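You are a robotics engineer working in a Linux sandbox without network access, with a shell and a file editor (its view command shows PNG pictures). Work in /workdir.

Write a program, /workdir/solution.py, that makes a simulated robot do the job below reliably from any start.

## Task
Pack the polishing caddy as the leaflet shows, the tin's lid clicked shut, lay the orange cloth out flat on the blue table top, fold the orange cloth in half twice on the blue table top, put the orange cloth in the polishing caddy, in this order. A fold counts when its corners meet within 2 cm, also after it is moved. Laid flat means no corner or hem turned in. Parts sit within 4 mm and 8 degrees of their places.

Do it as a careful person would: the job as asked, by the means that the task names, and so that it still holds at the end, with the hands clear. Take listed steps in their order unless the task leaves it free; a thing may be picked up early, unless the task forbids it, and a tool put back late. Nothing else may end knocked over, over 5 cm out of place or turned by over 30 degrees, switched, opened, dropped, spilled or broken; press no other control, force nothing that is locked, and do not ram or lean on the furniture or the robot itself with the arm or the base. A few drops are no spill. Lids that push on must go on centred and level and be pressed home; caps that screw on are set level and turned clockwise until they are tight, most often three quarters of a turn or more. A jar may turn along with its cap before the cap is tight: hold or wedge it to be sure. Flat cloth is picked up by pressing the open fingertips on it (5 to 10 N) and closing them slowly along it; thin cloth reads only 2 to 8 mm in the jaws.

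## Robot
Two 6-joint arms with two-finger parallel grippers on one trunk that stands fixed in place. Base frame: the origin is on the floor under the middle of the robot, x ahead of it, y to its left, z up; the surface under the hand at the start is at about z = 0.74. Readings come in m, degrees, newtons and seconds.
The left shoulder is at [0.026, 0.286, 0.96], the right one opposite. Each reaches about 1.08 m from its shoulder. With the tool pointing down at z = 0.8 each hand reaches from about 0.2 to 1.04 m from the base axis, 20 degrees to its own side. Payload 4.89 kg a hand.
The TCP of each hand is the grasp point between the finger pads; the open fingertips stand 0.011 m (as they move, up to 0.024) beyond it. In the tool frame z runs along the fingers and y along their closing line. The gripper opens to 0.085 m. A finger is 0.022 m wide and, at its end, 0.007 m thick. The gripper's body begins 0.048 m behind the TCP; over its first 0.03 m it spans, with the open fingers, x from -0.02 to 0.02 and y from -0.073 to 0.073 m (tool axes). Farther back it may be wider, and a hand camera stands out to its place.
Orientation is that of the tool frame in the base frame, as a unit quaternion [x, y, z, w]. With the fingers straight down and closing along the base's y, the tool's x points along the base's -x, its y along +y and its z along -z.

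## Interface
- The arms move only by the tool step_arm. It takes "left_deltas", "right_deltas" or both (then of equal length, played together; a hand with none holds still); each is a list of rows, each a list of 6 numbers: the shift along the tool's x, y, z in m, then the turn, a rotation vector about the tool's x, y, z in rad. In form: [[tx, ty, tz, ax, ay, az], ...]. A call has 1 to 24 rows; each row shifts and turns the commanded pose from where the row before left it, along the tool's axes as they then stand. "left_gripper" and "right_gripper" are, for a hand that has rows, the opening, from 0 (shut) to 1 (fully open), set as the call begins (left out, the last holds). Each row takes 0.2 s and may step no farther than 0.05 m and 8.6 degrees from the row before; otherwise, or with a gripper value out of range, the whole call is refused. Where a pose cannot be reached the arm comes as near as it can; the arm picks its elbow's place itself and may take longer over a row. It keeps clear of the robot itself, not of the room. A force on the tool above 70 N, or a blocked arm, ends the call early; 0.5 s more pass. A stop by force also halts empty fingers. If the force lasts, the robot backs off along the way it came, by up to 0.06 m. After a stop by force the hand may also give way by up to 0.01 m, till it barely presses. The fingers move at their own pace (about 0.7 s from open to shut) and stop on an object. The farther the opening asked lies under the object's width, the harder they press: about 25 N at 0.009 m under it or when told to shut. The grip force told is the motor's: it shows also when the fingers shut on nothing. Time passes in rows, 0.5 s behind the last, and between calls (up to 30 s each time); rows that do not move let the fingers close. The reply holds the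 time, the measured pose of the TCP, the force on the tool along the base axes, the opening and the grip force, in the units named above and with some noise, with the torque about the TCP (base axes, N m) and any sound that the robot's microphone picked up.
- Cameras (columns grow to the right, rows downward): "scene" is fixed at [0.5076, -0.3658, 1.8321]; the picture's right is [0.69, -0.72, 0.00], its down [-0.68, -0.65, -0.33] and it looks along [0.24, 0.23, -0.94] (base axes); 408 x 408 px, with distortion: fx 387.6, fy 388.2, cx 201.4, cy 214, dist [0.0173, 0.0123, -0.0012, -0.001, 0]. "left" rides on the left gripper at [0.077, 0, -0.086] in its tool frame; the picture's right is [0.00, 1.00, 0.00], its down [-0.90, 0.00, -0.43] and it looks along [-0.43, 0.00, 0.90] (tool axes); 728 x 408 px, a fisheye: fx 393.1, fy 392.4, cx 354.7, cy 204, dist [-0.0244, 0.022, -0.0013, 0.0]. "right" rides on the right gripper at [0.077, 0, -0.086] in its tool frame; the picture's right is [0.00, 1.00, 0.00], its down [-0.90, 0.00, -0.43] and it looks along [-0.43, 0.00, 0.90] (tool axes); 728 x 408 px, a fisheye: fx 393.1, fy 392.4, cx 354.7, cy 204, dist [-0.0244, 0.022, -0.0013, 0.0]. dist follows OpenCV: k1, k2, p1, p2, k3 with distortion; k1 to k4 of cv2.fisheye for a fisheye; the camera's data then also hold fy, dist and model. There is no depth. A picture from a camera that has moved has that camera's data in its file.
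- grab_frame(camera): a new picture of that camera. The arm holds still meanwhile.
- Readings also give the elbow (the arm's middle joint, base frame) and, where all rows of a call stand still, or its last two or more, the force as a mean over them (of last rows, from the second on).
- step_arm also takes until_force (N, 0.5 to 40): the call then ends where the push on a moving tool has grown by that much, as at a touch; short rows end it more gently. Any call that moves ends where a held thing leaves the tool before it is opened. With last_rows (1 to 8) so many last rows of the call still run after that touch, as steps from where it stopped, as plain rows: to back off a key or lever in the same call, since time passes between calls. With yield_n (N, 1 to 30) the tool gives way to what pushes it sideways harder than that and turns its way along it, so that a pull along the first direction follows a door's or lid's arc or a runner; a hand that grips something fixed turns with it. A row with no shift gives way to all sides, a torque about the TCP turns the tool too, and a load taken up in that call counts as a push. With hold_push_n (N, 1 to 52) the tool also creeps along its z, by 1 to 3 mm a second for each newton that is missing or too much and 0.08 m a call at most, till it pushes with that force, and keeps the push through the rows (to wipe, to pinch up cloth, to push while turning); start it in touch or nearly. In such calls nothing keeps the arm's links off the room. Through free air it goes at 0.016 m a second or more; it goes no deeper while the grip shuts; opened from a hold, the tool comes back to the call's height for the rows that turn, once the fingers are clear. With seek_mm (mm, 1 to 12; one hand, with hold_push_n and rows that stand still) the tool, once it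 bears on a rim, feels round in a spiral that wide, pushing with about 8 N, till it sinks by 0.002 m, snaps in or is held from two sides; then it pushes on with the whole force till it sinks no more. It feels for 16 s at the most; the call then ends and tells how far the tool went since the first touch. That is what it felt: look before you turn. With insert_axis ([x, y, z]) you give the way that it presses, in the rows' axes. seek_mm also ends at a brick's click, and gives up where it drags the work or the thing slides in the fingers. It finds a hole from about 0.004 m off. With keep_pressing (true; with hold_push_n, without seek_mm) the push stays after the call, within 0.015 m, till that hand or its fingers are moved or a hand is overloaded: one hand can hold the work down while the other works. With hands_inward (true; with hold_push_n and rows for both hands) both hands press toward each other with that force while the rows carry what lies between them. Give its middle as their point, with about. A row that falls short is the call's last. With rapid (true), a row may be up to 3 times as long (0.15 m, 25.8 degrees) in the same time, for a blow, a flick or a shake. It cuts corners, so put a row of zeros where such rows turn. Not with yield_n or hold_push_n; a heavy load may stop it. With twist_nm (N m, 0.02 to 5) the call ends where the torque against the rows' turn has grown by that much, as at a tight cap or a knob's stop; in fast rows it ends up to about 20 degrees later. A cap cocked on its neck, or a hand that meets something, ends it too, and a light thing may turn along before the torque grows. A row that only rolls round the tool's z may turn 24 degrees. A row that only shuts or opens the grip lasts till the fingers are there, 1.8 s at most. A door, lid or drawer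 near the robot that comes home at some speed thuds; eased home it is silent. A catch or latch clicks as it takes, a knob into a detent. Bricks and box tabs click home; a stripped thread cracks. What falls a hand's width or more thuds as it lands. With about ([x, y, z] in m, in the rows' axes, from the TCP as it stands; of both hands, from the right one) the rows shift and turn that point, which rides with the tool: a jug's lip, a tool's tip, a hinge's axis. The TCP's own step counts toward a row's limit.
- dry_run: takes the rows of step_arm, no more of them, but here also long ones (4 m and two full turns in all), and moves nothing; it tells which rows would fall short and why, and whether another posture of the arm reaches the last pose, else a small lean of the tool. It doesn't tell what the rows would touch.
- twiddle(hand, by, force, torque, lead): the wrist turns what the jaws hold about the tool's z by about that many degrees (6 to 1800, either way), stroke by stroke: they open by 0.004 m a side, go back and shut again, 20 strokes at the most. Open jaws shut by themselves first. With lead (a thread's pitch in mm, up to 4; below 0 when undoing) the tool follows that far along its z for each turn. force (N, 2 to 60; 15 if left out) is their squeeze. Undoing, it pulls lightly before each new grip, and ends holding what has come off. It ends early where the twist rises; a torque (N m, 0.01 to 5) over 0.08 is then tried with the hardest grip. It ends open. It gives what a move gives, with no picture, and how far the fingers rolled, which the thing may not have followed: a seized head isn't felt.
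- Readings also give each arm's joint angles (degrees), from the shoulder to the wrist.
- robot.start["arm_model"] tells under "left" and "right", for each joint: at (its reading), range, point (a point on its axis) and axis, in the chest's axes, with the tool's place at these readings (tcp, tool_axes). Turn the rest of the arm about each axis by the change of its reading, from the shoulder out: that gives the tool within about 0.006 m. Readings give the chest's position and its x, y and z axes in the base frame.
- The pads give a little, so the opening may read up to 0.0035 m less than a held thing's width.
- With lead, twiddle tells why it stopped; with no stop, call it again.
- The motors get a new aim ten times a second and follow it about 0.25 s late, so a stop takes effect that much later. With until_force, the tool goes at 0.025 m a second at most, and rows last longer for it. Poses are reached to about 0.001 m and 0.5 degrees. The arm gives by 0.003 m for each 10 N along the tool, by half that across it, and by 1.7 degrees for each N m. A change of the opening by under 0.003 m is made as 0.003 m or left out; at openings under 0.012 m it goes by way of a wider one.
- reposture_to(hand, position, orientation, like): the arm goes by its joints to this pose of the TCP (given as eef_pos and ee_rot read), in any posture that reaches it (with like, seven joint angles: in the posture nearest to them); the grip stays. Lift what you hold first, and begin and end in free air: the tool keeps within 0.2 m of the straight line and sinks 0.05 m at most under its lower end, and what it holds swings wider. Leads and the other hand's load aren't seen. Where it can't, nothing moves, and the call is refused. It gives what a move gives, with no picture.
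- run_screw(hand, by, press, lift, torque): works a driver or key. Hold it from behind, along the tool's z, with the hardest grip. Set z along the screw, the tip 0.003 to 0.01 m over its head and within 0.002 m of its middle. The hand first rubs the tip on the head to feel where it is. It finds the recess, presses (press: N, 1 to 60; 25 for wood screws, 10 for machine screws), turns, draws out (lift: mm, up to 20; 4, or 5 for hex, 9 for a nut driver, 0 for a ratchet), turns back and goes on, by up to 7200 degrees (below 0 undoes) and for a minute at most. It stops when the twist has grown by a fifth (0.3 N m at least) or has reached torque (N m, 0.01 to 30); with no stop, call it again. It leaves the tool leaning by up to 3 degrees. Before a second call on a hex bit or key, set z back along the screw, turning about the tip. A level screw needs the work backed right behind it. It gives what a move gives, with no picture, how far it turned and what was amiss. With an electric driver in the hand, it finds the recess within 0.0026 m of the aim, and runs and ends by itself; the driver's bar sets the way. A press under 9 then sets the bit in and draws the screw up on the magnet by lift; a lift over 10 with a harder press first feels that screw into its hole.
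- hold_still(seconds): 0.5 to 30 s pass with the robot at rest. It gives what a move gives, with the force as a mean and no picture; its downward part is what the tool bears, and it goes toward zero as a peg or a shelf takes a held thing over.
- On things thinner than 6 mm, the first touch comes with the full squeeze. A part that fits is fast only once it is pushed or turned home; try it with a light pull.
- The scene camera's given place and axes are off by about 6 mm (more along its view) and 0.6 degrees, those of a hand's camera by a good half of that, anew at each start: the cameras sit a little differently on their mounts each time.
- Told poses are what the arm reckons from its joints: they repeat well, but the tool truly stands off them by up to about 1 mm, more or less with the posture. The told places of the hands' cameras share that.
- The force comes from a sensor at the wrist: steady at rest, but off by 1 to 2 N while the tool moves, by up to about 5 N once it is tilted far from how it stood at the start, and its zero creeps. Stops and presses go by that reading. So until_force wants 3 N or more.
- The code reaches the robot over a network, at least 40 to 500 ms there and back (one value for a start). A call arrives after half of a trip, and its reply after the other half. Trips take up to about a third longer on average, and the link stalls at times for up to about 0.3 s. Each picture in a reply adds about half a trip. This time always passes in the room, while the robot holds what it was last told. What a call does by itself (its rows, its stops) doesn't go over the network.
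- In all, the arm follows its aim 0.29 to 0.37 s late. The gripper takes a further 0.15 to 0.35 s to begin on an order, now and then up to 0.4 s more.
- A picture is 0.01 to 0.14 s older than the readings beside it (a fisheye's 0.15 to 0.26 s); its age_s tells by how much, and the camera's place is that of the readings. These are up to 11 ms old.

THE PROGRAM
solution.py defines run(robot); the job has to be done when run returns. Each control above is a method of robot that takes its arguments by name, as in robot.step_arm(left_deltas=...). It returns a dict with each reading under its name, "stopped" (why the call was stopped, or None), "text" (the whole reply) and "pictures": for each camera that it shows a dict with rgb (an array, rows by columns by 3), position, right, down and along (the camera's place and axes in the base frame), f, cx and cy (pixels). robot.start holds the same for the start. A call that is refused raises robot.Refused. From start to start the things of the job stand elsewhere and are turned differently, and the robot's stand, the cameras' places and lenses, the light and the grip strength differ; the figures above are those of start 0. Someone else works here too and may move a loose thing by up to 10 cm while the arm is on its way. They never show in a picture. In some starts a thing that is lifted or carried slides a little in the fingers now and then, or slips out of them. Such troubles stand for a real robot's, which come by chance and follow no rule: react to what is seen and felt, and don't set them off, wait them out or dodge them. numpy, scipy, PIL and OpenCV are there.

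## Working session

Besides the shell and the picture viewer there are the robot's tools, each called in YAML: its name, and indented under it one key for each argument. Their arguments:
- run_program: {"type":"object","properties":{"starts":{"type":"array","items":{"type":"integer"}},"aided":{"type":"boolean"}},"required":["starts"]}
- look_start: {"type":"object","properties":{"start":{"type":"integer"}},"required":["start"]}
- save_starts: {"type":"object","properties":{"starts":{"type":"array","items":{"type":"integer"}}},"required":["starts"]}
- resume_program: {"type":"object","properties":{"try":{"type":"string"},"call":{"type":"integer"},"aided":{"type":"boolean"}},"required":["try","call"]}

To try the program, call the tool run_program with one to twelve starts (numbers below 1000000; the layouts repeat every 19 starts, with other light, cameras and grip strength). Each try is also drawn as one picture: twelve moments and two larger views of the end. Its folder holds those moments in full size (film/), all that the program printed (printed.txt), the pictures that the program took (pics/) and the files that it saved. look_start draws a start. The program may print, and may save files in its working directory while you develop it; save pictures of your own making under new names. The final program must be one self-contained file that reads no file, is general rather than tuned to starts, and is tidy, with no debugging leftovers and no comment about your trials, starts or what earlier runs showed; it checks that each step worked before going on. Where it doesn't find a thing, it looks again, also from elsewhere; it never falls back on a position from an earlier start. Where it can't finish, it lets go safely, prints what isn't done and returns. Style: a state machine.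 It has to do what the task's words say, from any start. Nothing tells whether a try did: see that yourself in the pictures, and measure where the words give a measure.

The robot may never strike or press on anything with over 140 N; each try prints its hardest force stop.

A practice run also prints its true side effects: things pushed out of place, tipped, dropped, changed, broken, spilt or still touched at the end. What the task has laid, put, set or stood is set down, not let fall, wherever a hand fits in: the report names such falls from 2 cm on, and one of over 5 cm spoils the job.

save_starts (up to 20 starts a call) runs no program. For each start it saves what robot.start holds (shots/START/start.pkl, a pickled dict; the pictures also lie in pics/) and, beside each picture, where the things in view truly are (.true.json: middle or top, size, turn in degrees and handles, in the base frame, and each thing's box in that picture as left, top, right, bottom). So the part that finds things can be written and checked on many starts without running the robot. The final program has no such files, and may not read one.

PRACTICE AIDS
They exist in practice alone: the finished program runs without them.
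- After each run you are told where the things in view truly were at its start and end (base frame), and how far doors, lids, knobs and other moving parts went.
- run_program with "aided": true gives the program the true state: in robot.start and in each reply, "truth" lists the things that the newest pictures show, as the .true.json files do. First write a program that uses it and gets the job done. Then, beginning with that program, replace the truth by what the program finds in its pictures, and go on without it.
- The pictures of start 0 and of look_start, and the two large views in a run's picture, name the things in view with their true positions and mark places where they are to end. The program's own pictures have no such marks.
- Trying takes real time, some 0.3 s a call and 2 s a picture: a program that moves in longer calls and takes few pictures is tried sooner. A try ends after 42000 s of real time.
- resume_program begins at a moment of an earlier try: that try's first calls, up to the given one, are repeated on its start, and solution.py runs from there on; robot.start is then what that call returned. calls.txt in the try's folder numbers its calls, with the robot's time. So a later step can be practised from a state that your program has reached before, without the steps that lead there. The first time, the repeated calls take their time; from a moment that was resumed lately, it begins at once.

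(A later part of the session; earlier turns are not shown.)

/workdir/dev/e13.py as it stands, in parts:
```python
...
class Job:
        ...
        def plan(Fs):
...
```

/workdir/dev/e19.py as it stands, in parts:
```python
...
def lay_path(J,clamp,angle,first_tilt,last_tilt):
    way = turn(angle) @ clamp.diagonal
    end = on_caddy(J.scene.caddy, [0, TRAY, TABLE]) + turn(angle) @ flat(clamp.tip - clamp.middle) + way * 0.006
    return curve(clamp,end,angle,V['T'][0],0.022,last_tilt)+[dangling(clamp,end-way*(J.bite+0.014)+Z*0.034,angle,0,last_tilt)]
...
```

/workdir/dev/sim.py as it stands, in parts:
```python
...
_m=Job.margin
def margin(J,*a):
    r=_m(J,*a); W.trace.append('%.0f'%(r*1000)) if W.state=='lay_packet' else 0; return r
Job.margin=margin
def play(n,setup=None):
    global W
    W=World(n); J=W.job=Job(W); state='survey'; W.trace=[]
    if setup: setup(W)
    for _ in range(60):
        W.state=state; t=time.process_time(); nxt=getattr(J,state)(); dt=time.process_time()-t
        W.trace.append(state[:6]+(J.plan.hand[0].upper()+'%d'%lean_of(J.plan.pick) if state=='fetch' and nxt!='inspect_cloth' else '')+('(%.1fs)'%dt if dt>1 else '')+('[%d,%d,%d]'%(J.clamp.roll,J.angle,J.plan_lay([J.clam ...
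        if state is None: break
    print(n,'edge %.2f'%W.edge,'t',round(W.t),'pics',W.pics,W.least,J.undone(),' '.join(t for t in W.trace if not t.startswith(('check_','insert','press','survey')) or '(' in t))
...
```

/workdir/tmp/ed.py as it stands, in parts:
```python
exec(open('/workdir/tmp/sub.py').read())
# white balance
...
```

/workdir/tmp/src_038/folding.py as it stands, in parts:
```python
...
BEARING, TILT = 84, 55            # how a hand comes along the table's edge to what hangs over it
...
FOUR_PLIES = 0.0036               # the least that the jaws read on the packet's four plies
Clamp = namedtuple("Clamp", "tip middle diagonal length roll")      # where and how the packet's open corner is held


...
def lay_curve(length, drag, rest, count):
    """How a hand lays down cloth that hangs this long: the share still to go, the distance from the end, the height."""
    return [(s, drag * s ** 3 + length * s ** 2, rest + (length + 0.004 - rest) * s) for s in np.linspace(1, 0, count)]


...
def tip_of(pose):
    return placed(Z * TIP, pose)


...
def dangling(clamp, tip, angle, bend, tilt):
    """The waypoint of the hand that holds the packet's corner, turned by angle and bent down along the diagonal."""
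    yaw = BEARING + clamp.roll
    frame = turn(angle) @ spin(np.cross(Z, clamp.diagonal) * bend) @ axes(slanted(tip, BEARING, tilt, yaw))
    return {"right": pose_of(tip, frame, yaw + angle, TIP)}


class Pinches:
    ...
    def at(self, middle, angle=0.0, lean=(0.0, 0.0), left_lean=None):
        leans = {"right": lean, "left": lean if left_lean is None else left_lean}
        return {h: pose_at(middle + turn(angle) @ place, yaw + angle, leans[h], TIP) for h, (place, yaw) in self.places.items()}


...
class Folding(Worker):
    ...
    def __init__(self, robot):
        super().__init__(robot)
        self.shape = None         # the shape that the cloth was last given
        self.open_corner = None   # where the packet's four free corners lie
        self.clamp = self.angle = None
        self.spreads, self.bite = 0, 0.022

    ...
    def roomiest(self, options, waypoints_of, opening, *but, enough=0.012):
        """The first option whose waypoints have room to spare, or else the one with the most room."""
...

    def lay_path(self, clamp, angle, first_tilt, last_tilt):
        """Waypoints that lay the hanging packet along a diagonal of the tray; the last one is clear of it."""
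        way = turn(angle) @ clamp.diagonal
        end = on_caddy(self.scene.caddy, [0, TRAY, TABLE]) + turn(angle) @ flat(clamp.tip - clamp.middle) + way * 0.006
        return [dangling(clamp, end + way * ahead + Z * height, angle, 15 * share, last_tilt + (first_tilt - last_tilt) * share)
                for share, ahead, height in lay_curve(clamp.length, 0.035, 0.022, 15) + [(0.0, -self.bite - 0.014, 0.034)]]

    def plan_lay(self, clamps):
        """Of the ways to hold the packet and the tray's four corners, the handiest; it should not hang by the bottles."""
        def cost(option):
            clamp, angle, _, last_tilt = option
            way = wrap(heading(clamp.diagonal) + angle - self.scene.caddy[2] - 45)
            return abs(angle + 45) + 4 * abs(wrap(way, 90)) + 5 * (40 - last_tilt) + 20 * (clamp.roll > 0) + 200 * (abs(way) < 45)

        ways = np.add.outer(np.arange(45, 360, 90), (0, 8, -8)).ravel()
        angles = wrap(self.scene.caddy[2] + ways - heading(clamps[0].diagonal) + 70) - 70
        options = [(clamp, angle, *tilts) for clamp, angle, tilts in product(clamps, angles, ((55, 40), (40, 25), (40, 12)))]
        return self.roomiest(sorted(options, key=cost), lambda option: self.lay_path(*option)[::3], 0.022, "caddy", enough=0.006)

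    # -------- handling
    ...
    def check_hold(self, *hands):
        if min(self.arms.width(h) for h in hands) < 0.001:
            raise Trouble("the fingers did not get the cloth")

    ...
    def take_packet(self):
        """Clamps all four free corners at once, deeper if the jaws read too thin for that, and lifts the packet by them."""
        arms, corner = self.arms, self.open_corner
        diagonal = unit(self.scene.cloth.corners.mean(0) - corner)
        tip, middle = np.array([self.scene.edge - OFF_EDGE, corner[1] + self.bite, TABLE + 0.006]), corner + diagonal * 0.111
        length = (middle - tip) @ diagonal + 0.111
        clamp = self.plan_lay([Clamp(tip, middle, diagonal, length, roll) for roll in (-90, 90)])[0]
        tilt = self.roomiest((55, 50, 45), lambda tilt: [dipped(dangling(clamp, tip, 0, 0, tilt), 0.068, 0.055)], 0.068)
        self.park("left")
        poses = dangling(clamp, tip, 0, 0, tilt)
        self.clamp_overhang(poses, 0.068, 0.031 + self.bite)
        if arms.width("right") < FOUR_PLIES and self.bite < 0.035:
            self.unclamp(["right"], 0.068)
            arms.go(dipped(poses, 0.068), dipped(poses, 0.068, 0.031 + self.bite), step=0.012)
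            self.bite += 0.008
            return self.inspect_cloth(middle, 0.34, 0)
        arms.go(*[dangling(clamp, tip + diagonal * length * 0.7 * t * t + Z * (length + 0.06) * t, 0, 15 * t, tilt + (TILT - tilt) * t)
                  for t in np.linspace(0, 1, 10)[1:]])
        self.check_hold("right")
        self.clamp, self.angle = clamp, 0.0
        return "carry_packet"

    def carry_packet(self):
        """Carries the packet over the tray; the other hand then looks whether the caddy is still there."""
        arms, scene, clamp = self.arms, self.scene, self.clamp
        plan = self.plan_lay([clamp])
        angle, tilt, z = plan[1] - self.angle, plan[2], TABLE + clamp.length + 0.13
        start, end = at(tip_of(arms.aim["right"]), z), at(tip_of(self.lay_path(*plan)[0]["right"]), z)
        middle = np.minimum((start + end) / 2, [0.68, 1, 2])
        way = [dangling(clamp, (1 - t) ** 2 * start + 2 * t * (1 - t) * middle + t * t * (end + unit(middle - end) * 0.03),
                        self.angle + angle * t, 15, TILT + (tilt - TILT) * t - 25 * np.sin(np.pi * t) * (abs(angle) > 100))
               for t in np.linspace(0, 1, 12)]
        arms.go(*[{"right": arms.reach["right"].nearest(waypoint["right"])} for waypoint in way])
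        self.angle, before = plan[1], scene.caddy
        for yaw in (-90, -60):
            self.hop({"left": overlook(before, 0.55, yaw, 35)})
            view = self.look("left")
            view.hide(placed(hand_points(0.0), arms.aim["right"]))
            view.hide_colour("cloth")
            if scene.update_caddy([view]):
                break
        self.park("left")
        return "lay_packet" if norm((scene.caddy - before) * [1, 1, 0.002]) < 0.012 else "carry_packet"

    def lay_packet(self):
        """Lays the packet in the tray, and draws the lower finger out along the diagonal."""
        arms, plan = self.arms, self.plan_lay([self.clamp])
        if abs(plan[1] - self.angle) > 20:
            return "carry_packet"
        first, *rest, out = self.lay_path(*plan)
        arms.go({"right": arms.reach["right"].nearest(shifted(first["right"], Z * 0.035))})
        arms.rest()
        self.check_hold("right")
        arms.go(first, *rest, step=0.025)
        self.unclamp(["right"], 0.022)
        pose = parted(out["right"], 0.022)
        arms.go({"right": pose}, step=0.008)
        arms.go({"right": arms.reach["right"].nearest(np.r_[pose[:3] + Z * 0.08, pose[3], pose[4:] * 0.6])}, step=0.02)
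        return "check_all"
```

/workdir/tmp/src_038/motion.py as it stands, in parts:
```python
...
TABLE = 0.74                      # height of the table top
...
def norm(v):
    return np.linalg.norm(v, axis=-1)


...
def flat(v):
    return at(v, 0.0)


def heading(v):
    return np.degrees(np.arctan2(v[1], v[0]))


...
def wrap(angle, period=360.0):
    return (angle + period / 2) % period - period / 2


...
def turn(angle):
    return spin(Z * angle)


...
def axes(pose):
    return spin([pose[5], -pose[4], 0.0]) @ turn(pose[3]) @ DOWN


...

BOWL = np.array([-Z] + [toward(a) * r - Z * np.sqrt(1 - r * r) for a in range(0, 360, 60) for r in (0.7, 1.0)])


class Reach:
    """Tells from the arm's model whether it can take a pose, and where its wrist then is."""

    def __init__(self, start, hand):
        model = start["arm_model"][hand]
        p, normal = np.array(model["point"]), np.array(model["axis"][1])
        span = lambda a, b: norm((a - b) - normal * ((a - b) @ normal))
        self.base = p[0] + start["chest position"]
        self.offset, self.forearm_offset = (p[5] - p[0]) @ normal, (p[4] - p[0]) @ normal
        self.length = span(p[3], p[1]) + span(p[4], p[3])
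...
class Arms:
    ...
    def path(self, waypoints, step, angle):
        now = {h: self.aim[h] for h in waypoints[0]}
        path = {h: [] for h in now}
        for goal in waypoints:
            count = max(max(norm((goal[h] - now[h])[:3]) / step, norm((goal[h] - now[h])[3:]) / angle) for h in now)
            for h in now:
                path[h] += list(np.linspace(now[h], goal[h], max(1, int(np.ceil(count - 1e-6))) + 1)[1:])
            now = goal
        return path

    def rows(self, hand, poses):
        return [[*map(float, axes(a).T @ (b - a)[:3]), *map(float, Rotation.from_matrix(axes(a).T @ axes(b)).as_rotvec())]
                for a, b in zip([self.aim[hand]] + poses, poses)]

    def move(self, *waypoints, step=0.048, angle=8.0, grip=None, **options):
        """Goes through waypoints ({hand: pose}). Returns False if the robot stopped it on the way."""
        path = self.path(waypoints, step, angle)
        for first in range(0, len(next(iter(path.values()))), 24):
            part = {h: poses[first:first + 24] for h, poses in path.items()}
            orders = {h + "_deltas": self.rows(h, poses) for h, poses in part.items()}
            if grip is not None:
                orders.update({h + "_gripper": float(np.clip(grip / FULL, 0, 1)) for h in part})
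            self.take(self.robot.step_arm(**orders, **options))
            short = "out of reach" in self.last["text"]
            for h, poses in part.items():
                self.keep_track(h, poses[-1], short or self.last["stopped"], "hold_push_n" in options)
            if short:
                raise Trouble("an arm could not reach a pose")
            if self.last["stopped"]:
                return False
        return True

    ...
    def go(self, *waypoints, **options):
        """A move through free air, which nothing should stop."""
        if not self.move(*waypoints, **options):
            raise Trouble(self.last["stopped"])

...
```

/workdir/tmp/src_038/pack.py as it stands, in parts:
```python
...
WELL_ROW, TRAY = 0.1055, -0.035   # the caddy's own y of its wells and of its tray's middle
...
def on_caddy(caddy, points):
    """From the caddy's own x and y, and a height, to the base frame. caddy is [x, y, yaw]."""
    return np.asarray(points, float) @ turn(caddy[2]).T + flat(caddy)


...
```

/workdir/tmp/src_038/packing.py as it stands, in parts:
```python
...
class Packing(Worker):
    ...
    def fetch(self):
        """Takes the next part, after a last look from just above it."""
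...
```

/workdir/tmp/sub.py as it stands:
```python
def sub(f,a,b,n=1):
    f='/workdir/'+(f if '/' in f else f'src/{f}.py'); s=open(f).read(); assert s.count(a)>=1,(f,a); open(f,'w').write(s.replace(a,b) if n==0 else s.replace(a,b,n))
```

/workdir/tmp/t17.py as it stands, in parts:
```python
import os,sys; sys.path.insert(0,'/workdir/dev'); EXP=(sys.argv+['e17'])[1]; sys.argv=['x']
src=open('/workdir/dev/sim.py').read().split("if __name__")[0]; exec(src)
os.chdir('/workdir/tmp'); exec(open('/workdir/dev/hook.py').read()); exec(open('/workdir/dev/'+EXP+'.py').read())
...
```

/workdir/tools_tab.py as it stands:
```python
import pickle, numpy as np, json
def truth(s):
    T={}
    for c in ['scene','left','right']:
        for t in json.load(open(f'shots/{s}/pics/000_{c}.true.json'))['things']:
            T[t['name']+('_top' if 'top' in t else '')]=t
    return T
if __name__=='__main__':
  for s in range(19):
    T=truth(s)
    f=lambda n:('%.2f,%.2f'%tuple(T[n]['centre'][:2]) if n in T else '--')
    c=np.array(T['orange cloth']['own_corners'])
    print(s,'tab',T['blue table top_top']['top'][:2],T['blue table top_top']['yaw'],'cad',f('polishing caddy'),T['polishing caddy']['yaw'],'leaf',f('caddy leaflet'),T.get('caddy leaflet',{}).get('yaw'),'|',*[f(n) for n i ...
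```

```bash
cd /workdir && cat > tmp/ed42.py <<'EOF'
exec(open('/workdir/tmp/sub.py').read())
sub('folding', '''Clamp = namedtuple("Clamp", "tip middle diagonal length roll")      # where and how the packet's open corner is held
''', '''BENDS = (58, 45, 30)              # how far the held corner is bent down: the farther, the smoother the packet hangs
Clamp = namedtuple("Clamp", "tip middle diagonal length roll")      # where and how the packet's open corner is held
Lay = namedtuple("Lay", "clamp angle bend first_tilt last_tilt")    # how the hand is turned to lay the packet in the tray
''')
sub('folding', '''    yaw = BEARING + clamp.roll
    frame = turn(angle) @''', '''    yaw, angle = BEARING + clamp.roll, angle - bend / 4
    frame = turn(angle) @''')
sub('folding', '''        self.clamp = self.angle = None
''', '''        self.clamp = self.hang = None       # how the packet is held, and the angle, bend and tilt at which it hangs
''')
sub('folding', '''    def lay_path(self, clamp, angle, first_tilt, last_tilt):
        """Waypoints that lay the hanging packet along a diagonal of the tray; the last one is clear of it."""
        way = turn(angle) @ clamp.diagonal
        end = on_caddy(self.scene.caddy, [0, TRAY, TABLE]) + turn(angle) @ flat(clamp.tip - clamp.middle) + way * 0.006
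        return [dangling(clamp, end + way * ahead + Z * height, angle, 15 * share, last_tilt + (first_tilt - last_tilt) * share)
                for share, ahead, height in lay_curve(clamp.length, 0.035, 0.022, 15) + [(0.0, -self.bite - 0.014, 0.034)]]
''', '''    def lay_path(self, clamp, angle, bend, first_tilt, last_tilt):
        """Waypoints that lay the hanging packet along a diagonal of the tray; the last one is clear of it."""
        way = turn(angle) @ clamp.diagonal
        end = on_caddy(self.scene.caddy, [0, TRAY, TABLE]) + turn(angle) @ flat(clamp.tip - clamp.middle) + way * 0.006
        curve = [(min(1.0, s / 0.45), clamp.length * s ** 1.5 + np.interp(s, [0.2, 0.65], [0, 0.03]), 0.022 + (clamp.length - 0.018) * s)
                 for s in np.linspace(1, 0, 15)]
        return [dangling(clamp, end + way * ahead + Z * height, angle, bend * share, last_tilt + (first_tilt - last_tilt) * share)
                for share, ahead, height in curve + [(0.0, -self.bite - 0.014, 0.034)]]
''')
sub('folding', '''        def cost(option):
            clamp, angle, _, last_tilt = option
            way = wrap(heading(clamp.diagonal) + angle - self.scene.caddy[2] - 45)
            return abs(angle + 45) + 4 * abs(wrap(way, 90)) + 5 * (40 - last_tilt) + 20 * (clamp.roll > 0) + 200 * (abs(way) < 45)
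''', '''        def cost(lay):
            way = wrap(heading(lay.clamp.diagonal) + lay.angle - self.scene.caddy[2] - 45)
            return (abs(lay.angle + 70) + 4 * abs(wrap(way, 90)) + 200 * (abs(way) < 45)
                    - 6 * lay.bend - 5 * lay.last_tilt + 20 * (lay.clamp.roll > 0))
''')
sub('folding', '''        options = [(clamp, angle, *tilts) for clamp, angle, tilts in product(clamps, angles, ((55, 40), (40, 25), (40, 12)))]
        return self.roomiest(sorted(options, key=cost), lambda option: self.lay_path(*option)[::3], 0.022, "caddy", enough=0.006)
''', '''        lays = [Lay(*option, *tilts) for *option, tilts in product(clamps, angles, BENDS, ((55, 40), (45, 25), (40, 12)))]
        return self.roomiest(sorted(lays, key=cost), lambda lay: self.lay_path(*lay)[::3], 0.022, "caddy", enough=0.006)
''')
sub('folding', '''        clamp = self.plan_lay([Clamp(tip, middle, diagonal, length, roll) for roll in (-90, 90)])[0]
''', '''        clamp, _, bend, _, _ = self.plan_lay([Clamp(tip, middle, diagonal, length, roll) for roll in (-90, 90)])
''')
sub('folding', '''        arms.go(*[dangling(clamp, tip + diagonal * length * 0.7 * t * t + Z * (length + 0.06) * t, 0, 15 * t, tilt + (TILT - tilt) * t)
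                  for t in np.linspace(0, 1, 10)[1:]])
        self.check_hold("right")
        self.clamp, self.angle = clamp, 0.0
''', '''        self.clamp, self.hang, level = clamp, np.array([-10, bend, TILT]), np.array([0, 0, tilt])
        arms.go(*[dangling(clamp, tip + diagonal * length * 0.85 * t ** 1.4 + Z * (length + 0.05) * t,
                           *(level + (self.hang - level) * min(1.0, t / 0.4))) for t in np.linspace(0, 1, 14)[1:]])
        self.check_hold("right")
''')
sub('folding', '''        plan = self.plan_lay([clamp])
        angle, tilt, z = plan[1] - self.angle, plan[2], TABLE + clamp.length + 0.13
        start, end = at(tip_of(arms.aim["right"]), z), at(tip_of(self.lay_path(*plan)[0]["right"]), z)
''', '''        lay, z = self.plan_lay([clamp]), TABLE + clamp.length + 0.13
        hang = np.array([lay.angle, lay.bend, lay.first_tilt])
        start, end = at(tip_of(arms.aim["right"]), z), at(tip_of(self.lay_path(*lay)[0]["right"]), z)
''')
sub('folding', '''                        self.angle + angle * t, 15, TILT + (tilt - TILT) * t - 25 * np.sin(np.pi * t) * (abs(angle) > 100))
               for t in np.linspace(0, 1, 12)]
''', '''                        *(self.hang + (hang - self.hang) * t)) for t in np.linspace(0, 1, 12)]
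''')
sub('folding', '''        self.angle, before = plan[1], scene.caddy
''', '''        self.hang, before = hang, scene.caddy
''')
sub('folding', '''        arms, plan = self.arms, self.plan_lay([self.clamp])
        if abs(plan[1] - self.angle) > 20:
            return "carry_packet"
        first, *rest, out = self.lay_path(*plan)
''', '''        arms, lay = self.arms, self.plan_lay([self.clamp])
        if abs(lay.angle - self.hang[0]) > 20:
            return "carry_packet"
        first, *rest, out = self.lay_path(*lay)
''')
EOF
python3 tmp/ed42.py && python3 - <<'EOF'
s=open('/workdir/dev/sim.py').read()
s=s.replace("('[%d,%d,%d]'%(J.clamp.roll,J.angle,J.plan_lay([J.clamp])[3]) if state=='lay_packet' else '')","('[%d,%d,%d,%d,%d]'%(J.clamp.roll,*J.plan_lay([J.clamp])[1:]) if state=='lay_packet' else '')")
s=s.replace("""    r=_m(J,*a); W.trace.append('%.0f'%(r*1000)) if W.state=='lay_packet' else 0; return r""","""    r=_m(J,*a); W.lastm=r; return r""")
s=s.replace("if state=='lay_packet' else ''));","if state=='lay_packet' else '')+('m%.0f'%(W.lastm*1000) if state=='lay_packet' else ''));")
open('/workdir/dev/sim.py','w').write(s)
EOF
nproc; time (seq 0 18 | xargs -P 4 -n 5 python3 dev/sim.py 2>&1 | sed 's/fetch[LR][-0-9]*\(([0-9.]*s)\)\? //g' | sort -n | cut -c1-330)
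```

```text
2



















              ~~~~~~~~~~~~~~~~~~~^^^^^^^^^^^^^^^^^^^^^
              ~~~~~~~~~~~~~~~~~~~^^^^^^^^^^^^^^^^^^^^^
              ~~~~~~~~~~~~~~~~~~~^^^^^^^^^^^^^^^^^^^^^
              ~~~~~~~~~~~~~~~~~~~^^^^^^^^^^^^^^^^^^^^^
              ~~~~~~~~~~~~~~~~~~~^^^^^^^^^^^^^^^^^^^^^
              ~~~~~~~~~~~~~~~~~~~^^^^^^^^^^^^^^^^^^^^^
              ~~~~~~~~~~~~~~~~~~~^^^^^^^^^^^^^^^^^^^^^
              ~~~~~~~~~~~~~~~~~~~^^^^^^^^^^^^^^^^^^^^^
              ~~~~~~~~~~~~~~~~~~~^^^^^^^^^^^^^^^^^^^^^
              ~~~~~~~~~~~~~~~~~~~^^^^^^^^^^^^^^^^^^^^^
              ~~~~~~~~~~~~~~~~~~~^^^^^^^^^^^^^^^^^^^^^
              ~~~~~~~~~~~~~~~~~~~^^^^^^^^^^^^^^^^^^^^^
              ~~~~~~~~~~~~~~~~~~~^^^^^^^^^^^^^^^^^^^^^
              ~~~~~~~~~~~~~~~~~~~^^^^^^^^^^^^^^^^^^^^^
              ~~~~~~~~~~~~~~~~~~~^^^^^^^^^^^^^^^^^^^^^
              ~~~~~~~~~~~~~~~~~~~^^^^^^^^^^^^^^^^^^^^^
              ~~~~~~~~~~~~~~~~~~~^^^^^^^^^^^^^^^^^^^^^
              ~~~~~~~~~~~~~~~~~~~^^^^^^^^^^^^^^^^^^^^^
              ~~~~~~~~~~~~~~~~~~~^^^^^^^^^^^^^^^^^^^^^
           ^^^^^^^^^^^^^^^^^^^^^^^^^^^^^^^^^^^^^^^^^^^^^^^^^^^^^^^^^^^^^^^^^^^^^^
           ^^^^^^^^^^^^^^^^^^^^^^^^^^^^^^^^^^^^^^^^^^^^^^^^^^^^^^^^^^^^^^^^^^^^^^
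           ^^^^^^^^^^^^^^^^^^^^^^^^^^^^^^^^^^^^^^^^^^^^^^^^^^^^^^^^^^^^^^^^^^^^^^
           ^^^^^^^^^^^^^^^^^^^^^^^^^^^^^^^^^^^^^^^^^^^^^^^^^^^^^^^^^^^^^^^^^^^^^^
           ^^^^^^^^^^^^^^^^^^^^^^^^^^^^^^^^^^^^^^^^^^^^^^^^^^^^^^^^^^^^^^^^^^^^^^
           ^^^^^^^^^^^^^^^^^^^^^^^^^^^^^^^^^^^^^^^^^^^^^^^^^^^^^^^^^^^^^^^^^^^^^^
           ^^^^^^^^^^^^^^^^^^^^^^^^^^^^^^^^^^^^^^^^^^^^^^^^^^^^^^^^^^^^^^^^^^^^^^
           ^^^^^^^^^^^^^^^^^^^^^^^^^^^^^^^^^^^^^^^^^^^^^^^^^^^^^^^^^^^^^^^^^^^^^^
           ^^^^^^^^^^^^^^^^^^^^^^^^^^^^^^^^^^^^^^^^^^^^^^^^^^^^^^^^^^^^^^^^^^^^^^
           ^^^^^^^^^^^^^^^^^^^^^^^^^^^^^^^^^^^^^^^^^^^^^^^^^^^^^^^^^^^^^^^^^^^^^^
           ^^^^^^^^^^^^^^^^^^^^^^^^^^^^^^^^^^^^^^^^^^^^^^^^^^^^^^^^^^^^^^^^^^^^^^
           ^^^^^^^^^^^^^^^^^^^^^^^^^^^^^^^^^^^^^^^^^^^^^^^^^^^^^^^^^^^^^^^^^^^^^^
           ^^^^^^^^^^^^^^^^^^^^^^^^^^^^^^^^^^^^^^^^^^^^^^^^^^^^^^^^^^^^^^^^^^^^^^
           ^^^^^^^^^^^^^^^^^^^^^^^^^^^^^^^^^^^^^^^^^^^^^^^^^^^^^^^^^^^^^^^^^^^^^^
           ^^^^^^^^^^^^^^^^^^^^^^^^^^^^^^^^^^^^^^^^^^^^^^^^^^^^^^^^^^^^^^^^^^^^^^
           ^^^^^^^^^^^^^^^^^^^^^^^^^^^^^^^^^^^^^^^^^^^^^^^^^^^^^^^^^^^^^^^^^^^^^^
           ^^^^^^^^^^^^^^^^^^^^^^^^^^^^^^^^^^^^^^^^^^^^^^^^^^^^^^^^^^^^^^^^^^^^^^
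           ^^^^^^^^^^^^^^^^^^^^^^^^^^^^^^^^^^^^^^^^^^^^^^^^^^^^^^^^^^^^^^^^^^^^^^
           ^^^^^^^^^^^^^^^^^^^^^^^^^^^^^^^^^^^^^^^^^^^^^^^^^^^^^^^^^^^^^^^^^^^^^^
           ~~~~~~~~~^^^^^^^^^^^^^^^^^^^^^^^
           ~~~~~~~~~^^^^^^^^^^^^^^^^^^^^^^^
           ~~~~~~~~~^^^^^^^^^^^^^^^^^^^^^^^
           ~~~~~~~~~^^^^^^^^^^^^^^^^^^^^^^^
           ~~~~~~~~~^^^^^^^^^^^^^^^^^^^^^^^
           ~~~~~~~~~^^^^^^^^^^^^^^^^^^^^^^^
           ~~~~~~~~~^^^^^^^^^^^^^^^^^^^^^^^
           ~~~~~~~~~^^^^^^^^^^^^^^^^^^^^^^^
           ~~~~~~~~~^^^^^^^^^^^^^^^^^^^^^^^
           ~~~~~~~~~^^^^^^^^^^^^^^^^^^^^^^^
           ~~~~~~~~~^^^^^^^^^^^^^^^^^^^^^^^
           ~~~~~~~~~^^^^^^^^^^^^^^^^^^^^^^^
           ~~~~~~~~~^^^^^^^^^^^^^^^^^^^^^^^
           ~~~~~~~~~^^^^^^^^^^^^^^^^^^^^^^^
           ~~~~~~~~~^^^^^^^^^^^^^^^^^^^^^^^
           ~~~~~~~~~^^^^^^^^^^^^^^^^^^^^^^^
           ~~~~~~~~~^^^^^^^^^^^^^^^^^^^^^^^
           ~~~~~~~~~^^^^^^^^^^^^^^^^^^^^^^^
           ~~~~~~~~~^^^^^^^^^^^^^^^^^^^^^^^
    assert norm(np.array(r[:3]))<=0.05 and np.degrees(norm(np.array(r[3:])))<=8.6,r
    assert norm(np.array(r[:3]))<=0.05 and np.degrees(norm(np.array(r[3:])))<=8.6,r
    assert norm(np.array(r[:3]))<=0.05 and np.degrees(norm(np.array(r[3:])))<=8.6,r
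    assert norm(np.array(r[:3]))<=0.05 and np.degrees(norm(np.array(r[3:])))<=8.6,r
    assert norm(np.array(r[:3]))<=0.05 and np.degrees(norm(np.array(r[3:])))<=8.6,r
    assert norm(np.array(r[:3]))<=0.05 and np.degrees(norm(np.array(r[3:])))<=8.6,r
    assert norm(np.array(r[:3]))<=0.05 and np.degrees(norm(np.array(r[3:])))<=8.6,r
    assert norm(np.array(r[:3]))<=0.05 and np.degrees(norm(np.array(r[3:])))<=8.6,r
    assert norm(np.array(r[:3]))<=0.05 and np.degrees(norm(np.array(r[3:])))<=8.6,r
    assert norm(np.array(r[:3]))<=0.05 and np.degrees(norm(np.array(r[3:])))<=8.6,r
    assert norm(np.array(r[:3]))<=0.05 and np.degrees(norm(np.array(r[3:])))<=8.6,r
    assert norm(np.array(r[:3]))<=0.05 and np.degrees(norm(np.array(r[3:])))<=8.6,r
    assert norm(np.array(r[:3]))<=0.05 and np.degrees(norm(np.array(r[3:])))<=8.6,r
    assert norm(np.array(r[:3]))<=0.05 and np.degrees(norm(np.array(r[3:])))<=8.6,r
    assert norm(np.array(r[:3]))<=0.05 and np.degrees(norm(np.array(r[3:])))<=8.6,r
    assert norm(np.array(r[:3]))<=0.05 and np.degrees(norm(np.array(r[3:])))<=8.6,r
    assert norm(np.array(r[:3]))<=0.05 and np.degrees(norm(np.array(r[3:])))<=8.6,r
    assert norm(np.array(r[:3]))<=0.05 and np.degrees(norm(np.array(r[3:])))<=8.6,r
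    assert norm(np.array(r[:3]))<=0.05 and np.degrees(norm(np.array(r[3:])))<=8.6,r
    if not self.move(*waypoints, **options):
    if not self.move(*waypoints, **options):
    if not self.move(*waypoints, **options):
    if not self.move(*waypoints, **options):
    if not self.move(*waypoints, **options):
    if not self.move(*waypoints, **options):
    if not self.move(*waypoints, **options):
    if not self.move(*waypoints, **options):
    if not self.move(*waypoints, **options):
    if not self.move(*waypoints, **options):
    if not self.move(*waypoints, **options):
    if not self.move(*waypoints, **options):
    if not self.move(*waypoints, **options):
    if not self.move(*waypoints, **options):
    if not self.move(*waypoints, **options):
    if not self.move(*waypoints, **options):
    if not self.move(*waypoints, **options):
    if not self.move(*waypoints, **options):
    if not self.move(*waypoints, **options):
    self.take(self.robot.step_arm(**orders, **options))
    self.take(self.robot.step_arm(**orders, **options))
    self.take(self.robot.step_arm(**orders, **options))
    self.take(self.robot.step_arm(**orders, **options))
    self.take(self.robot.step_arm(**orders, **options))
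    self.take(self.robot.step_arm(**orders, **options))
    self.take(self.robot.step_arm(**orders, **options))
    self.take(self.robot.step_arm(**orders, **options))
    self.take(self.robot.step_arm(**orders, **options))
    self.take(self.robot.step_arm(**orders, **options))
    self.take(self.robot.step_arm(**orders, **options))
    self.take(self.robot.step_arm(**orders, **options))
    self.take(self.robot.step_arm(**orders, **options))
    self.take(self.robot.step_arm(**orders, **options))
    self.take(self.robot.step_arm(**orders, **options))
    self.take(self.robot.step_arm(**orders, **options))
    self.take(self.robot.step_arm(**orders, **options))
    self.take(self.robot.step_arm(**orders, **options))
    self.take(self.robot.step_arm(**orders, **options))
  File "/workdir/dev/sim.py", line 31, in step_arm
  File "/workdir/dev/sim.py", line 31, in step_arm
  File "/workdir/dev/sim.py", line 31, in step_arm
  File "/workdir/dev/sim.py", line 31, in step_arm
  File "/workdir/dev/sim.py", line 31, in step_arm
  File "/workdir/dev/sim.py", line 31, in step_arm
  File "/workdir/dev/sim.py", line 31, in step_arm
  File "/workdir/dev/sim.py", line 31, in step_arm
  File "/workdir/dev/sim.py", line 31, in step_arm
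  File "/workdir/dev/sim.py", line 31, in step_arm
  File "/workdir/dev/sim.py", line 31, in step_arm
  File "/workdir/dev/sim.py", line 31, in step_arm
  File "/workdir/dev/sim.py", line 31, in step_arm
  File "/workdir/dev/sim.py", line 31, in step_arm
  File "/workdir/dev/sim.py", line 31, in step_arm
  File "/workdir/dev/sim.py", line 31, in step_arm
  File "/workdir/dev/sim.py", line 31, in step_arm
  File "/workdir/dev/sim.py", line 31, in step_arm
  File "/workdir/dev/sim.py", line 31, in step_arm
  File "/workdir/src/motion.py", line 234, in move
  File "/workdir/src/motion.py", line 234, in move
  File "/workdir/src/motion.py", line 234, in move
  File "/workdir/src/motion.py", line 234, in move
  File "/workdir/src/motion.py", line 234, in move
  File "/workdir/src/motion.py", line 234, in move
  File "/workdir/src/motion.py", line 234, in move
  File "/workdir/src/motion.py", line 234, in move
  File "/workdir/src/motion.py", line 234, in move
  File "/workdir/src/motion.py", line 234, in move
  File "/workdir/src/motion.py", line 234, in move
  File "/workdir/src/motion.py", line 234, in move
  File "/workdir/src/motion.py", line 234, in move
  File "/workdir/src/motion.py", line 234, in move
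  File "/workdir/src/motion.py", line 234, in move
  File "/workdir/src/motion.py", line 234, in move
  File "/workdir/src/motion.py", line 234, in move
  File "/workdir/src/motion.py", line 234, in move
  File "/workdir/src/motion.py", line 234, in move
  File "/workdir/src/motion.py", line 267, in go
  File "/workdir/src/motion.py", line 267, in go
  File "/workdir/src/motion.py", line 267, in go
  File "/workdir/src/motion.py", line 267, in go
  File "/workdir/src/motion.py", line 267, in go
  File "/workdir/src/motion.py", line 267, in go
  File "/workdir/src/motion.py", line 267, in go
  File "/workdir/src/motion.py", line 267, in go
  File "/workdir/src/motion.py", line 267, in go
  File "/workdir/src/motion.py", line 267, in go
  File "/workdir/src/motion.py", line 267, in go
  File "/workdir/src/motion.py", line 267, in go
  File "/workdir/src/motion.py", line 267, in go
  File "/workdir/src/motion.py", line 267, in go
  File "/workdir/src/motion.py", line 267, in go
  File "/workdir/src/motion.py", line 267, in go
  File "/workdir/src/motion.py", line 267, in go
  File "/workdir/src/motion.py", line 267, in go
  File "/workdir/src/motion.py", line 267, in go
0 ['survey', 'fetchR10', 'insert(1.7s)', 'check_', 'fetchR30', 'insert', 'check_', 'press_', 'check_', 'fetchR0', 'insert', 'check_', 'fetchL0', 'set_do', 'fetchR0', 'insert(1.7s)', 'check_', 'fetchR0', 'insert', 'check_', 'fetch', 'inspec', 'spread', 'fold_o', 'pull_s', 'fold_a', 'swing_', 'take_p', 'carry_']   ~~~~~~~^^^^^^^^^
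AssertionError: [-0.0012980270236912224, -0.020095145395187353, 0.010062801522737934, -0.02780394775478965, -0.06861554031770858, -0.13383957838920568]
AssertionError: [-0.0012980270236912623, -0.020095145395187336, 0.010062801522737903, -0.027803947754789452, -0.06861554031770845, -0.13383957838920651]
AssertionError: [-0.0012980270236912718, -0.02009514539518745, 0.010062801522737867, -0.027803947754789508, -0.06861554031770856, -0.13383957838920618]
AssertionError: [-0.0012980270236912783, -0.020095145395187336, 0.010062801522737901, -0.02780394775478955, -0.06861554031770845, -0.1338395783892067]
AssertionError: [-0.0012980270236912957, -0.020095145395187405, 0.010062801522737858, -0.02780394775478964, -0.06861554031770872, -0.1338395783892057]
AssertionError: [-0.0012980270236913035, -0.020095145395187433, 0.010062801522737846, -0.027803947754789372, -0.06861554031770839, -0.13383957838920688]
AssertionError: [-0.0012980270236913065, -0.02009514539518735, 0.010062801522737856, -0.027803947754789452, -0.06861554031770858, -0.13383957838920627]
AssertionError: [-0.0012980270236913208, -0.02009514539518733, 0.010062801522737842, -0.02780394775478939, -0.06861554031770856, -0.13383957838920604]
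AssertionError: [-0.0012980270236913286, -0.02009514539518741, 0.010062801522737828, -0.02780394775478957, -0.06861554031770872, -0.1338395783892066]
AssertionError: [-0.0012980270236913308, -0.020095145395187388, 0.01006280152273783, -0.027803947754789348, -0.06861554031770847, -0.1338395783892064]
AssertionError: [-0.001298027023691356, -0.020095145395187412, 0.010062801522737952, -0.027803947754789407, -0.0686155403177084, -0.13383957838920704]
AssertionError: [-0.0012980270236913607, -0.02009514539518746, 0.010062801522737783, -0.027803947754789303, -0.0686155403177085, -0.1338395783892067]
AssertionError: [-0.0012980270236913867, -0.020095145395187402, 0.010062801522737938, -0.027803947754789626, -0.06861554031770825, -0.13383957838920693]
AssertionError: [-0.0012980270236913915, -0.020095145395187395, 0.01006280152273793, -0.02780394775478976, -0.0686155403177083, -0.13383957838920654]
AssertionError: [-0.0012980270236914045, -0.020095145395187426, 0.010062801522737912, -0.02780394775478962, -0.06861554031770824, -0.13383957838920654]
AssertionError: [-0.0012980270236914119, -0.020095145395187423, 0.0100628015227379, -0.027803947754789584, -0.06861554031770853, -0.13383957838920635]
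AssertionError: [0.001298027023691304, 0.020095145395187437, 0.010062801522737856, 0.027803947754789927, 0.0686155403177087, -0.13383957838920618]
AssertionError: [0.0012980270236913152, 0.020095145395187378, 0.010062801522737851, 0.02780394775478954, 0.06861554031770842, -0.1338395783892065]
AssertionError: [0.0012980270236914097, 0.020095145395187364, 0.010062801522737771, 0.02780394775478964, 0.06861554031770857, -0.13383957838920657]
1 ['survey', 'fetchR0', 'insert', 'check_', 'fetchR10', 'insert', 'check_', 'press_', 'check_', 'fetchR0', 'insert', 'check_', 'fetchL0', 'set_do', 'fetchR0', 'insert', 'check_', 'fetchL0', 'set_do', 'fetchR0', 'insert', 'check_', 'fetch', 'inspec', 'spread', 'fold_o', 'pull_s', 'fold_a', 'swing_', 'take_p', 'carry_'] ~~~~~~^^^^
2 ['survey', 'fetchR0', 'insert', 'check_', 'fetchR0', 'insert', 'check_', 'press_', 'check_', 'fetchR20', 'insert(1.8s)', 'check_', 'fetchR10', 'insert', 'check_', 'fetchL0', 'set_do', 'fetchR0', 'insert', 'check_', 'fetch', 'inspec', 'spread', 'fold_o', 'pull_s', 'fold_a', 'swing_', 'take_p', 'carry_'] ~~~^^^^^^^^^^^^^^^^^^^^^
3 ['survey', 'fetchR0', 'insert', 'check_', 'fetchL0', 'set_do', 'fetchR0', 'insert', 'check_', 'press_', 'check_', 'fetchR0', 'insert', 'check_', 'fetchR0', 'insert', 'check_', 'fetchR10', 'insert', 'check_', 'fetch', 'inspec', 'spread', 'fold_o', 'pull_s', 'fold_a', 'swing_', 'take_p', 'carry_'] ~~~~~~^^^^^^^^^^^^^^^^^^^^^^^^^
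4 ['survey', 'fetchR0', 'insert', 'check_', 'fetchL0', 'set_do', 'fetchR0', 'insert', 'check_', 'press_', 'check_', 'fetchL0', 'set_do', 'fetchR0', 'insert', 'check_', 'fetchR10', 'insert(1.5s)', 'check_', 'fetchR20', 'insert(1.5s)', 'check_', 'fetch', 'inspec', 'spread', 'fold_o', 'pull_s', 'fold_a', 'swing_', 'take_p', 'carry_
5 ['survey', 'fetchL0', 'set_do', 'fetchR0', 'insert', 'check_', 'fetchR0', 'insert', 'check_', 'press_', 'check_', 'fetchR0', 'insert(1.4s)', 'check_', 'fetchR20', 'insert(2.3s)', 'check_', 'fetchR10', 'insert', 'check_', 'fetch', 'inspec', 'spread', 'fold_o', 'pull_s', 'fold_a', 'swing_', 'take_p', 'carry_'] ~~~~~^^^^^^^^^^^^^
6 ['survey', 'fetchL0', 'set_do', 'fetchR0', 'insert', 'check_', 'fetchR20', 'insert', 'check_', 'press_', 'check_', 'fetchR0', 'insert(1.1s)', 'check_', 'fetchR20', 'insert(2.0s)', 'check_', 'fetchR0', 'insert', 'check_', 'fetch', 'inspec', 'spread', 'fold_o', 'pull_s', 'fold_a', 'swing_', 'take_p', 'carry_'] ~~~~~^^^^^^^^^^^^^
7 ['survey', 'fetchR30', 'insert(1.3s)', 'check_', 'fetchL20', 'set_do', 'fetchR0', 'insert', 'check_', 'press_', 'check_', 'fetchR0', 'insert', 'check_', 'fetchR0', 'insert', 'check_', 'fetchL0', 'set_do', 'fetchR0', 'insert', 'check_', 'fetch', 'inspec', 'spread', 'fold_o', 'pull_s', 'fold_a', 'swing_', 'take_p', 'carry_']   ~
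8 ['survey', 'fetchR0', 'insert', 'check_', 'fetchR30', 'insert', 'check_', 'press_', 'check_', 'fetchR20', 'insert', 'check_', 'fetchR0', 'insert(1.1s)', 'check_', 'fetchR0', 'insert(1.8s)', 'check_', 'fetch', 'inspec', 'spread', 'fold_o', 'pull_s', 'fold_a', 'swing_', 'take_p', 'carry_'] ~~~~^^^^^^^^^^^^^^^^^^^^^^^^^^
9 ['survey', 'fetchR0', 'insert', 'check_', 'fetchR20', 'insert', 'check_', 'press_', 'check_', 'fetchL0', 'set_do', 'fetchR0', 'insert', 'check_', 'fetchR10', 'insert(1.8s)', 'check_', 'fetchR20', 'insert(2.1s)', 'check_', 'fetch', 'inspec', 'spread', 'fold_o', 'pull_s', 'fold_a', 'swing_', 'take_p', 'carry_'] ~~~~~^^^^^^^^^^^^
10 ['survey', 'fetchR0', 'insert', 'check_', 'fetchR0', 'insert', 'check_', 'press_', 'check_', 'fetchR20', 'insert(1.3s)', 'check_', 'fetchL0', 'set_do', 'fetchR0', 'insert', 'check_', 'fetchR20', 'insert(1.6s)', 'check_', 'fetch', 'inspec', 'spread', 'fold_o', 'pull_s', 'fold_a', 'swing_', 'take_p', 'carry_'] ~~~~^^^^^^^^^^^^^
11 ['survey', 'fetchL0', 'set_do', 'fetchR0', 'insert', 'check_', 'fetchL0', 'set_do', 'fetchR0', 'insert', 'check_', 'press_', 'check_', 'fetchL0', 'set_do', 'fetchR0', 'insert', 'check_', 'fetchL0', 'set_do', 'fetchR10', 'insert', 'check_', 'fetchR0', 'insert', 'check_', 'fetch', 'inspec', 'spread', 'fold_o', 'pull_s', 'fold_a
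12 ['survey', 'fetchL0', 'set_do', 'fetchR0', 'insert', 'check_', 'fetchR0', 'insert', 'check_', 'press_', 'check_', 'fetchR20', 'insert(1.1s)', 'check_', 'fetchR-10', 'insert(2.5s)', 'check_', 'fetchR20', 'insert(2.6s)', 'check_', 'fetch', 'inspec', 'spread', 'fold_o', 'pull_s', 'fold_a', 'swing_', 'take_p', 'carry_'] ~~~~^^^^^
13 ['survey', 'fetchR0', 'insert', 'check_', 'fetchR20', 'insert', 'check_', 'press_', 'check_', 'fetchR0', 'insert', 'check_', 'fetchR10', 'insert(1.6s)', 'check_', 'fetchL0', 'set_do', 'fetchR0', 'insert', 'check_', 'fetch', 'inspec', 'spread', 'fold_o', 'pull_s', 'fold_a', 'swing_', 'take_p', 'carry_'] ~~~^^^^^^^^^^^^^^^^^^^^
14 ['survey', 'fetchL10', 'set_do', 'fetchR0', 'insert', 'check_', 'fetchR0', 'insert', 'check_', 'press_', 'check_', 'fetchR20', 'insert', 'check_', 'fetchL0', 'set_do', 'fetchR0', 'insert', 'check_', 'fetchR0', 'insert(1.6s)', 'check_', 'fetch', 'inspec', 'spread', 'fold_o', 'pull_s', 'fold_a', 'swing_', 'take_p', 'carry_'] ~~
15 ['survey', 'fetchL0', 'set_do', 'fetchR0', 'insert', 'check_', 'fetchL0', 'set_do', 'fetchR0', 'insert', 'check_', 'press_', 'check_', 'fetchR0', 'insert(1.8s)', 'check_', 'fetchR0', 'insert(2.3s)', 'check_', 'fetchR-20', 'insert(2.2s)', 'check_', 'fetch', 'inspec', 'spread', 'fold_o', 'pull_s', 'fold_a', 'swing_', 'take_p', 
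16 ['survey', 'fetchR20', 'insert', 'check_', 'fetchR0', 'insert', 'check_', 'press_', 'check_', 'fetchL0', 'set_do', 'fetchR0', 'insert', 'check_', 'fetchL10', 'set_do', 'fetchR0', 'insert', 'check_', 'fetchR20', 'insert(1.0s)', 'check_', 'fetch', 'inspec', 'spread', 'fold_o', 'pull_s', 'fold_a', 'swing_', 'take_p', 'carry_'] ~
17 ['survey', 'fetchR0', 'insert', 'check_', 'fetchL0', 'set_do', 'fetchR0', 'insert', 'check_', 'press_', 'check_', 'fetchR0', 'insert(1.3s)', 'check_', 'fetchR0', 'insert', 'check_', 'fetchR10', 'insert', 'check_', 'fetch', 'inspec', 'spread', 'fold_o', 'pull_s', 'fold_a', 'swing_', 'take_p', 'carry_'] ~~~~~^^^^^^^^^^^^^^^^^^^
18 ['survey', 'fetchL0', 'set_do', 'fetchR0', 'insert', 'check_', 'fetchR10', 'insert', 'check_', 'press_', 'check_', 'fetchR10', 'insert', 'check_', 'fetchL10', 'set_do', 'fetchR0', 'insert', 'check_', 'fetchR20', 'insert(1.8s)', 'check_', 'fetch', 'inspec', 'spread', 'fold_o', 'pull_s', 'fold_a', 'swing_', 'take_p', 'carry_'] 
real	0m58.479s
user	1m53.310s
sys	0m1.808s
```

```bash
cd /workdir && grep -n "\.rows(\|\.path(" src/*.py dev/hook.py | head; cat > tmp/ed43.py <<'EOF'
exec(open('/workdir/tmp/sub.py').read())
sub('motion', '''            count = max(max(norm((goal[h] - now[h])[:3]) / step, norm((goal[h] - now[h])[3:]) / angle) for h in now)
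            for h in now:
                path[h] += list(np.linspace(now[h], goal[h], max(1, int(np.ceil(count - 1e-6))) + 1)[1:])
            now = goal
        return path

    def rows(self, hand, poses):
        return [[*map(float, axes(a).T @ (b - a)[:3]), *map(float, Rotation.from_matrix(axes(a).T @ axes(b)).as_rotvec())]
                for a, b in zip([self.aim[hand]] + poses, poses)]
''', '''            length = max(max(norm((goal[h] - now[h])[:3]) / step, norm((goal[h] - now[h])[3:]) / angle) for h in now)
            count = max(1, int(np.ceil(length - 1e-6)))
            while max(norm(rows(np.linspace(now[h], goal[h], count + 1))[:, 3:]).max() for h in now) > MOST_TURN:
                count += 1
            for h in now:
                path[h] += list(np.linspace(now[h], goal[h], count + 1)[1:])
            now = goal
        return path
''')
sub('motion', '''{h + "_deltas": self.rows(h, poses) for h''', '''{h + "_deltas": rows([self.aim[h], *poses]).tolist() for h''')
sub('motion', '''class Reach:
''', '''def rows(poses):
    """The steps from each pose to the next, in tool axes."""
    return np.array([[*axes(a).T @ (b - a)[:3], *Rotation.from_matrix(axes(a).T @ axes(b)).as_rotvec()] for a, b in zip(poses, poses[1:])])


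class Reach:
''')
sub('motion', '''BOWL = np.array(''', '''MOST_TURN = np.radians(8.58)      # of one row
BOWL = np.array(''')
EOF
python3 tmp/ed43.py; grep -n "\brows\b" src/*.py | grep -v "^src/motion" | head; cat > tmp/simall.sh <<'EOF'
#!/bin/sh
cd /workdir; seq 0 18 | xargs -P 2 -n 10 python3 dev/sim.py > tmp/sim.out 2>&1
grep -a "^[0-9]" tmp/sim.out | sed 's/\(fetch[LR]*[-0-9]*\|insert\|set_do\|check_\)\(([0-9.]*s)\)\? //g' | sort -n | cut -c1-200 | head -30; grep -a "Error\|Trouble" tmp/sim.out | cut -c1-200 | head -5
EOF
chmod +x tmp/simall.sh; time tmp/simall.sh
```

```text
src/motion.py:228:        path = self.path(waypoints, step, angle)
src/motion.py:231:            orders = {h + "_deltas": self.rows(h, poses) for h, poses in part.items()}
src/scene.py:67:        rows = [self.leaflet]
src/scene.py:72:                rows.append(as_posts(line + Z * radius * norm(axis[:2]), radius))
src/scene.py:75:            rows += [as_posts(self.tray_rim(), 0.002), as_posts(block, 0.005)]
src/scene.py:77:            rows.append(as_posts(outline(self.cloth.corners + Z * 0.003), 0.003))
src/scene.py:78:        return np.vstack(rows)
src/vision.py:47:    """A level grid of points; x runs along its rows."""
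src/vision.py:53:    """The points of a grid at these columns and rows."""
src/vision.py:249:    steps, rows = steps[4:-4], np.arange(len(pixels))
src/vision.py:251:    weights = (steep / (steep[rows, best, None] + 1e-6)) ** 4 * (abs(steps - steps[best, None]) <= 1.5) + 1e-9
src/vision.py:253:    return weights @ steps / weights.sum(1), (ending[rows, best] > 0.45) & ~hidden, ~hidden
0 edge 0.51 t 417 pics 44 (np.float64(0.016), 'fetch', 'right') [] inspec spread fold_o pull_s fold_a swing_ take_p carry_ lay_pa[90,-182,58,55,40]m9
1 edge 0.46 t 431 pics 47 (np.float64(0.017), 'fetch', 'right') [] inspec spread fold_o pull_s fold_a swing_ take_p carry_ lay_pa[-90,-70,58,55,40]m12
2 edge 0.31 t 410 pics 44 (np.float64(0.016), 'fetch', 'right') [] inspec spread fold_o pull_s fold_a swing_ take_p carry_ lay_pa[-90,-26,58,55,40]m12
3 edge 0.36 t 408 pics 44 (np.float64(0.013), 'fetch', 'right') [] inspec spread fold_o pull_s fold_a swing_ take_p carry_ lay_pa[-90,-93,58,55,40]m12
4 edge 0.31 t 445 pics 47 (np.float64(0.02), 'fetch', 'right') [] inspec spread fold_o pull_s fold_a swing_ take_p carry_ lay_pa[-90,-113,58,55,40]m29
5 edge 0.36 t 421 pics 44 (np.float64(0.015), 'fetch', 'right') [] inspec spread fold_o pull_s fold_a swing_ take_p carry_ lay_pa[-90,-85,58,55,40]m47
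6 edge 0.31 t 420 pics 44 (np.float64(0.014), 'fetch', 'right') [] inspec spread fold_o pull_s fold_a swing_ take_p carry_ lay_pa[-90,-98,58,55,40]m47
7 edge 0.51 t 444 pics 47 (np.float64(0.014), 'fetch', 'right') [] inspec spread fold_o pull_s fold_a swing_ take_p carry_ lay_pa[90,-154,58,55,40]m18
8 edge 0.51 t 382 pics 41 (np.float64(0.017), 'fetch', 'right') [] inspec spread fold_o pull_s fold_a swing_ take_p carry_ lay_pa[-90,-74,58,55,40]m12
9 edge 0.36 t 424 pics 44 (np.float64(0.013), 'fetch', 'right') [] inspec spread fold_o pull_s fold_a swing_ take_p carry_ lay_pa[-90,-68,58,55,40]m47
10 edge 0.46 t 418 pics 44 (np.float64(0.012), 'fetch', 'right') [] inspec spread fold_o pull_s fold_a swing_ take_p carry_ lay_pa[-90,-132,58,55,40]m28
11 edge 0.51 t 493 pics 53 (np.float64(0.015), 'check_all', 'right') [] inspec spread fold_o pull_s fold_a swing_ take_p carry_ lay_pa[90,-156,58,55,40]m26
12 edge 0.41 t 409 pics 44 (np.float64(0.01), 'insert', 'right') [] inspec spread fold_o pull_s fold_a swing_ take_p carry_ lay_pa[-90,29,58,55,40]m21
13 edge 0.46 t 408 pics 44 (np.float64(0.013), 'fetch', 'right') [] inspec spread fold_o pull_s fold_a swing_ take_p carry_ lay_pa[-90,-84,58,55,40]m12
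14 edge 0.46 t 433 pics 47 (np.float64(0.015), 'fetch', 'right') [] inspec spread fold_o pull_s fold_a swing_ take_p carry_ lay_pa[-90,-92,58,55,40]m12
15 edge 0.41 t 434 pics 47 (np.float64(0.016), 'fetch', 'right') [] inspec spread fold_o pull_s fold_a swing_ take_p carry_ lay_pa[-90,-108,58,55,40]m12
16 edge 0.46 t 440 pics 47 (np.float64(0.013), 'fetch', 'right') [] inspec spread fold_o pull_s fold_a swing_ take_p carry_ lay_pa[-90,-54,58,55,40]m12
17 edge 0.41 t 419 pics 44 (np.float64(0.021), 'fetch', 'right') [] inspec spread fold_o pull_s fold_a swing_ take_p carry_ lay_pa[-90,-89,58,55,40]m47
18 edge 0.41 t 434 pics 47 (np.float64(0.015), 'fetch', 'right') [] inspec spread fold_o pull_s fold_a swing_ take_p carry_ lay_pa[-90,-100,58,55,40]m12
real	1m11.428s
user	2m13.937s
sys	0m1.860s
```

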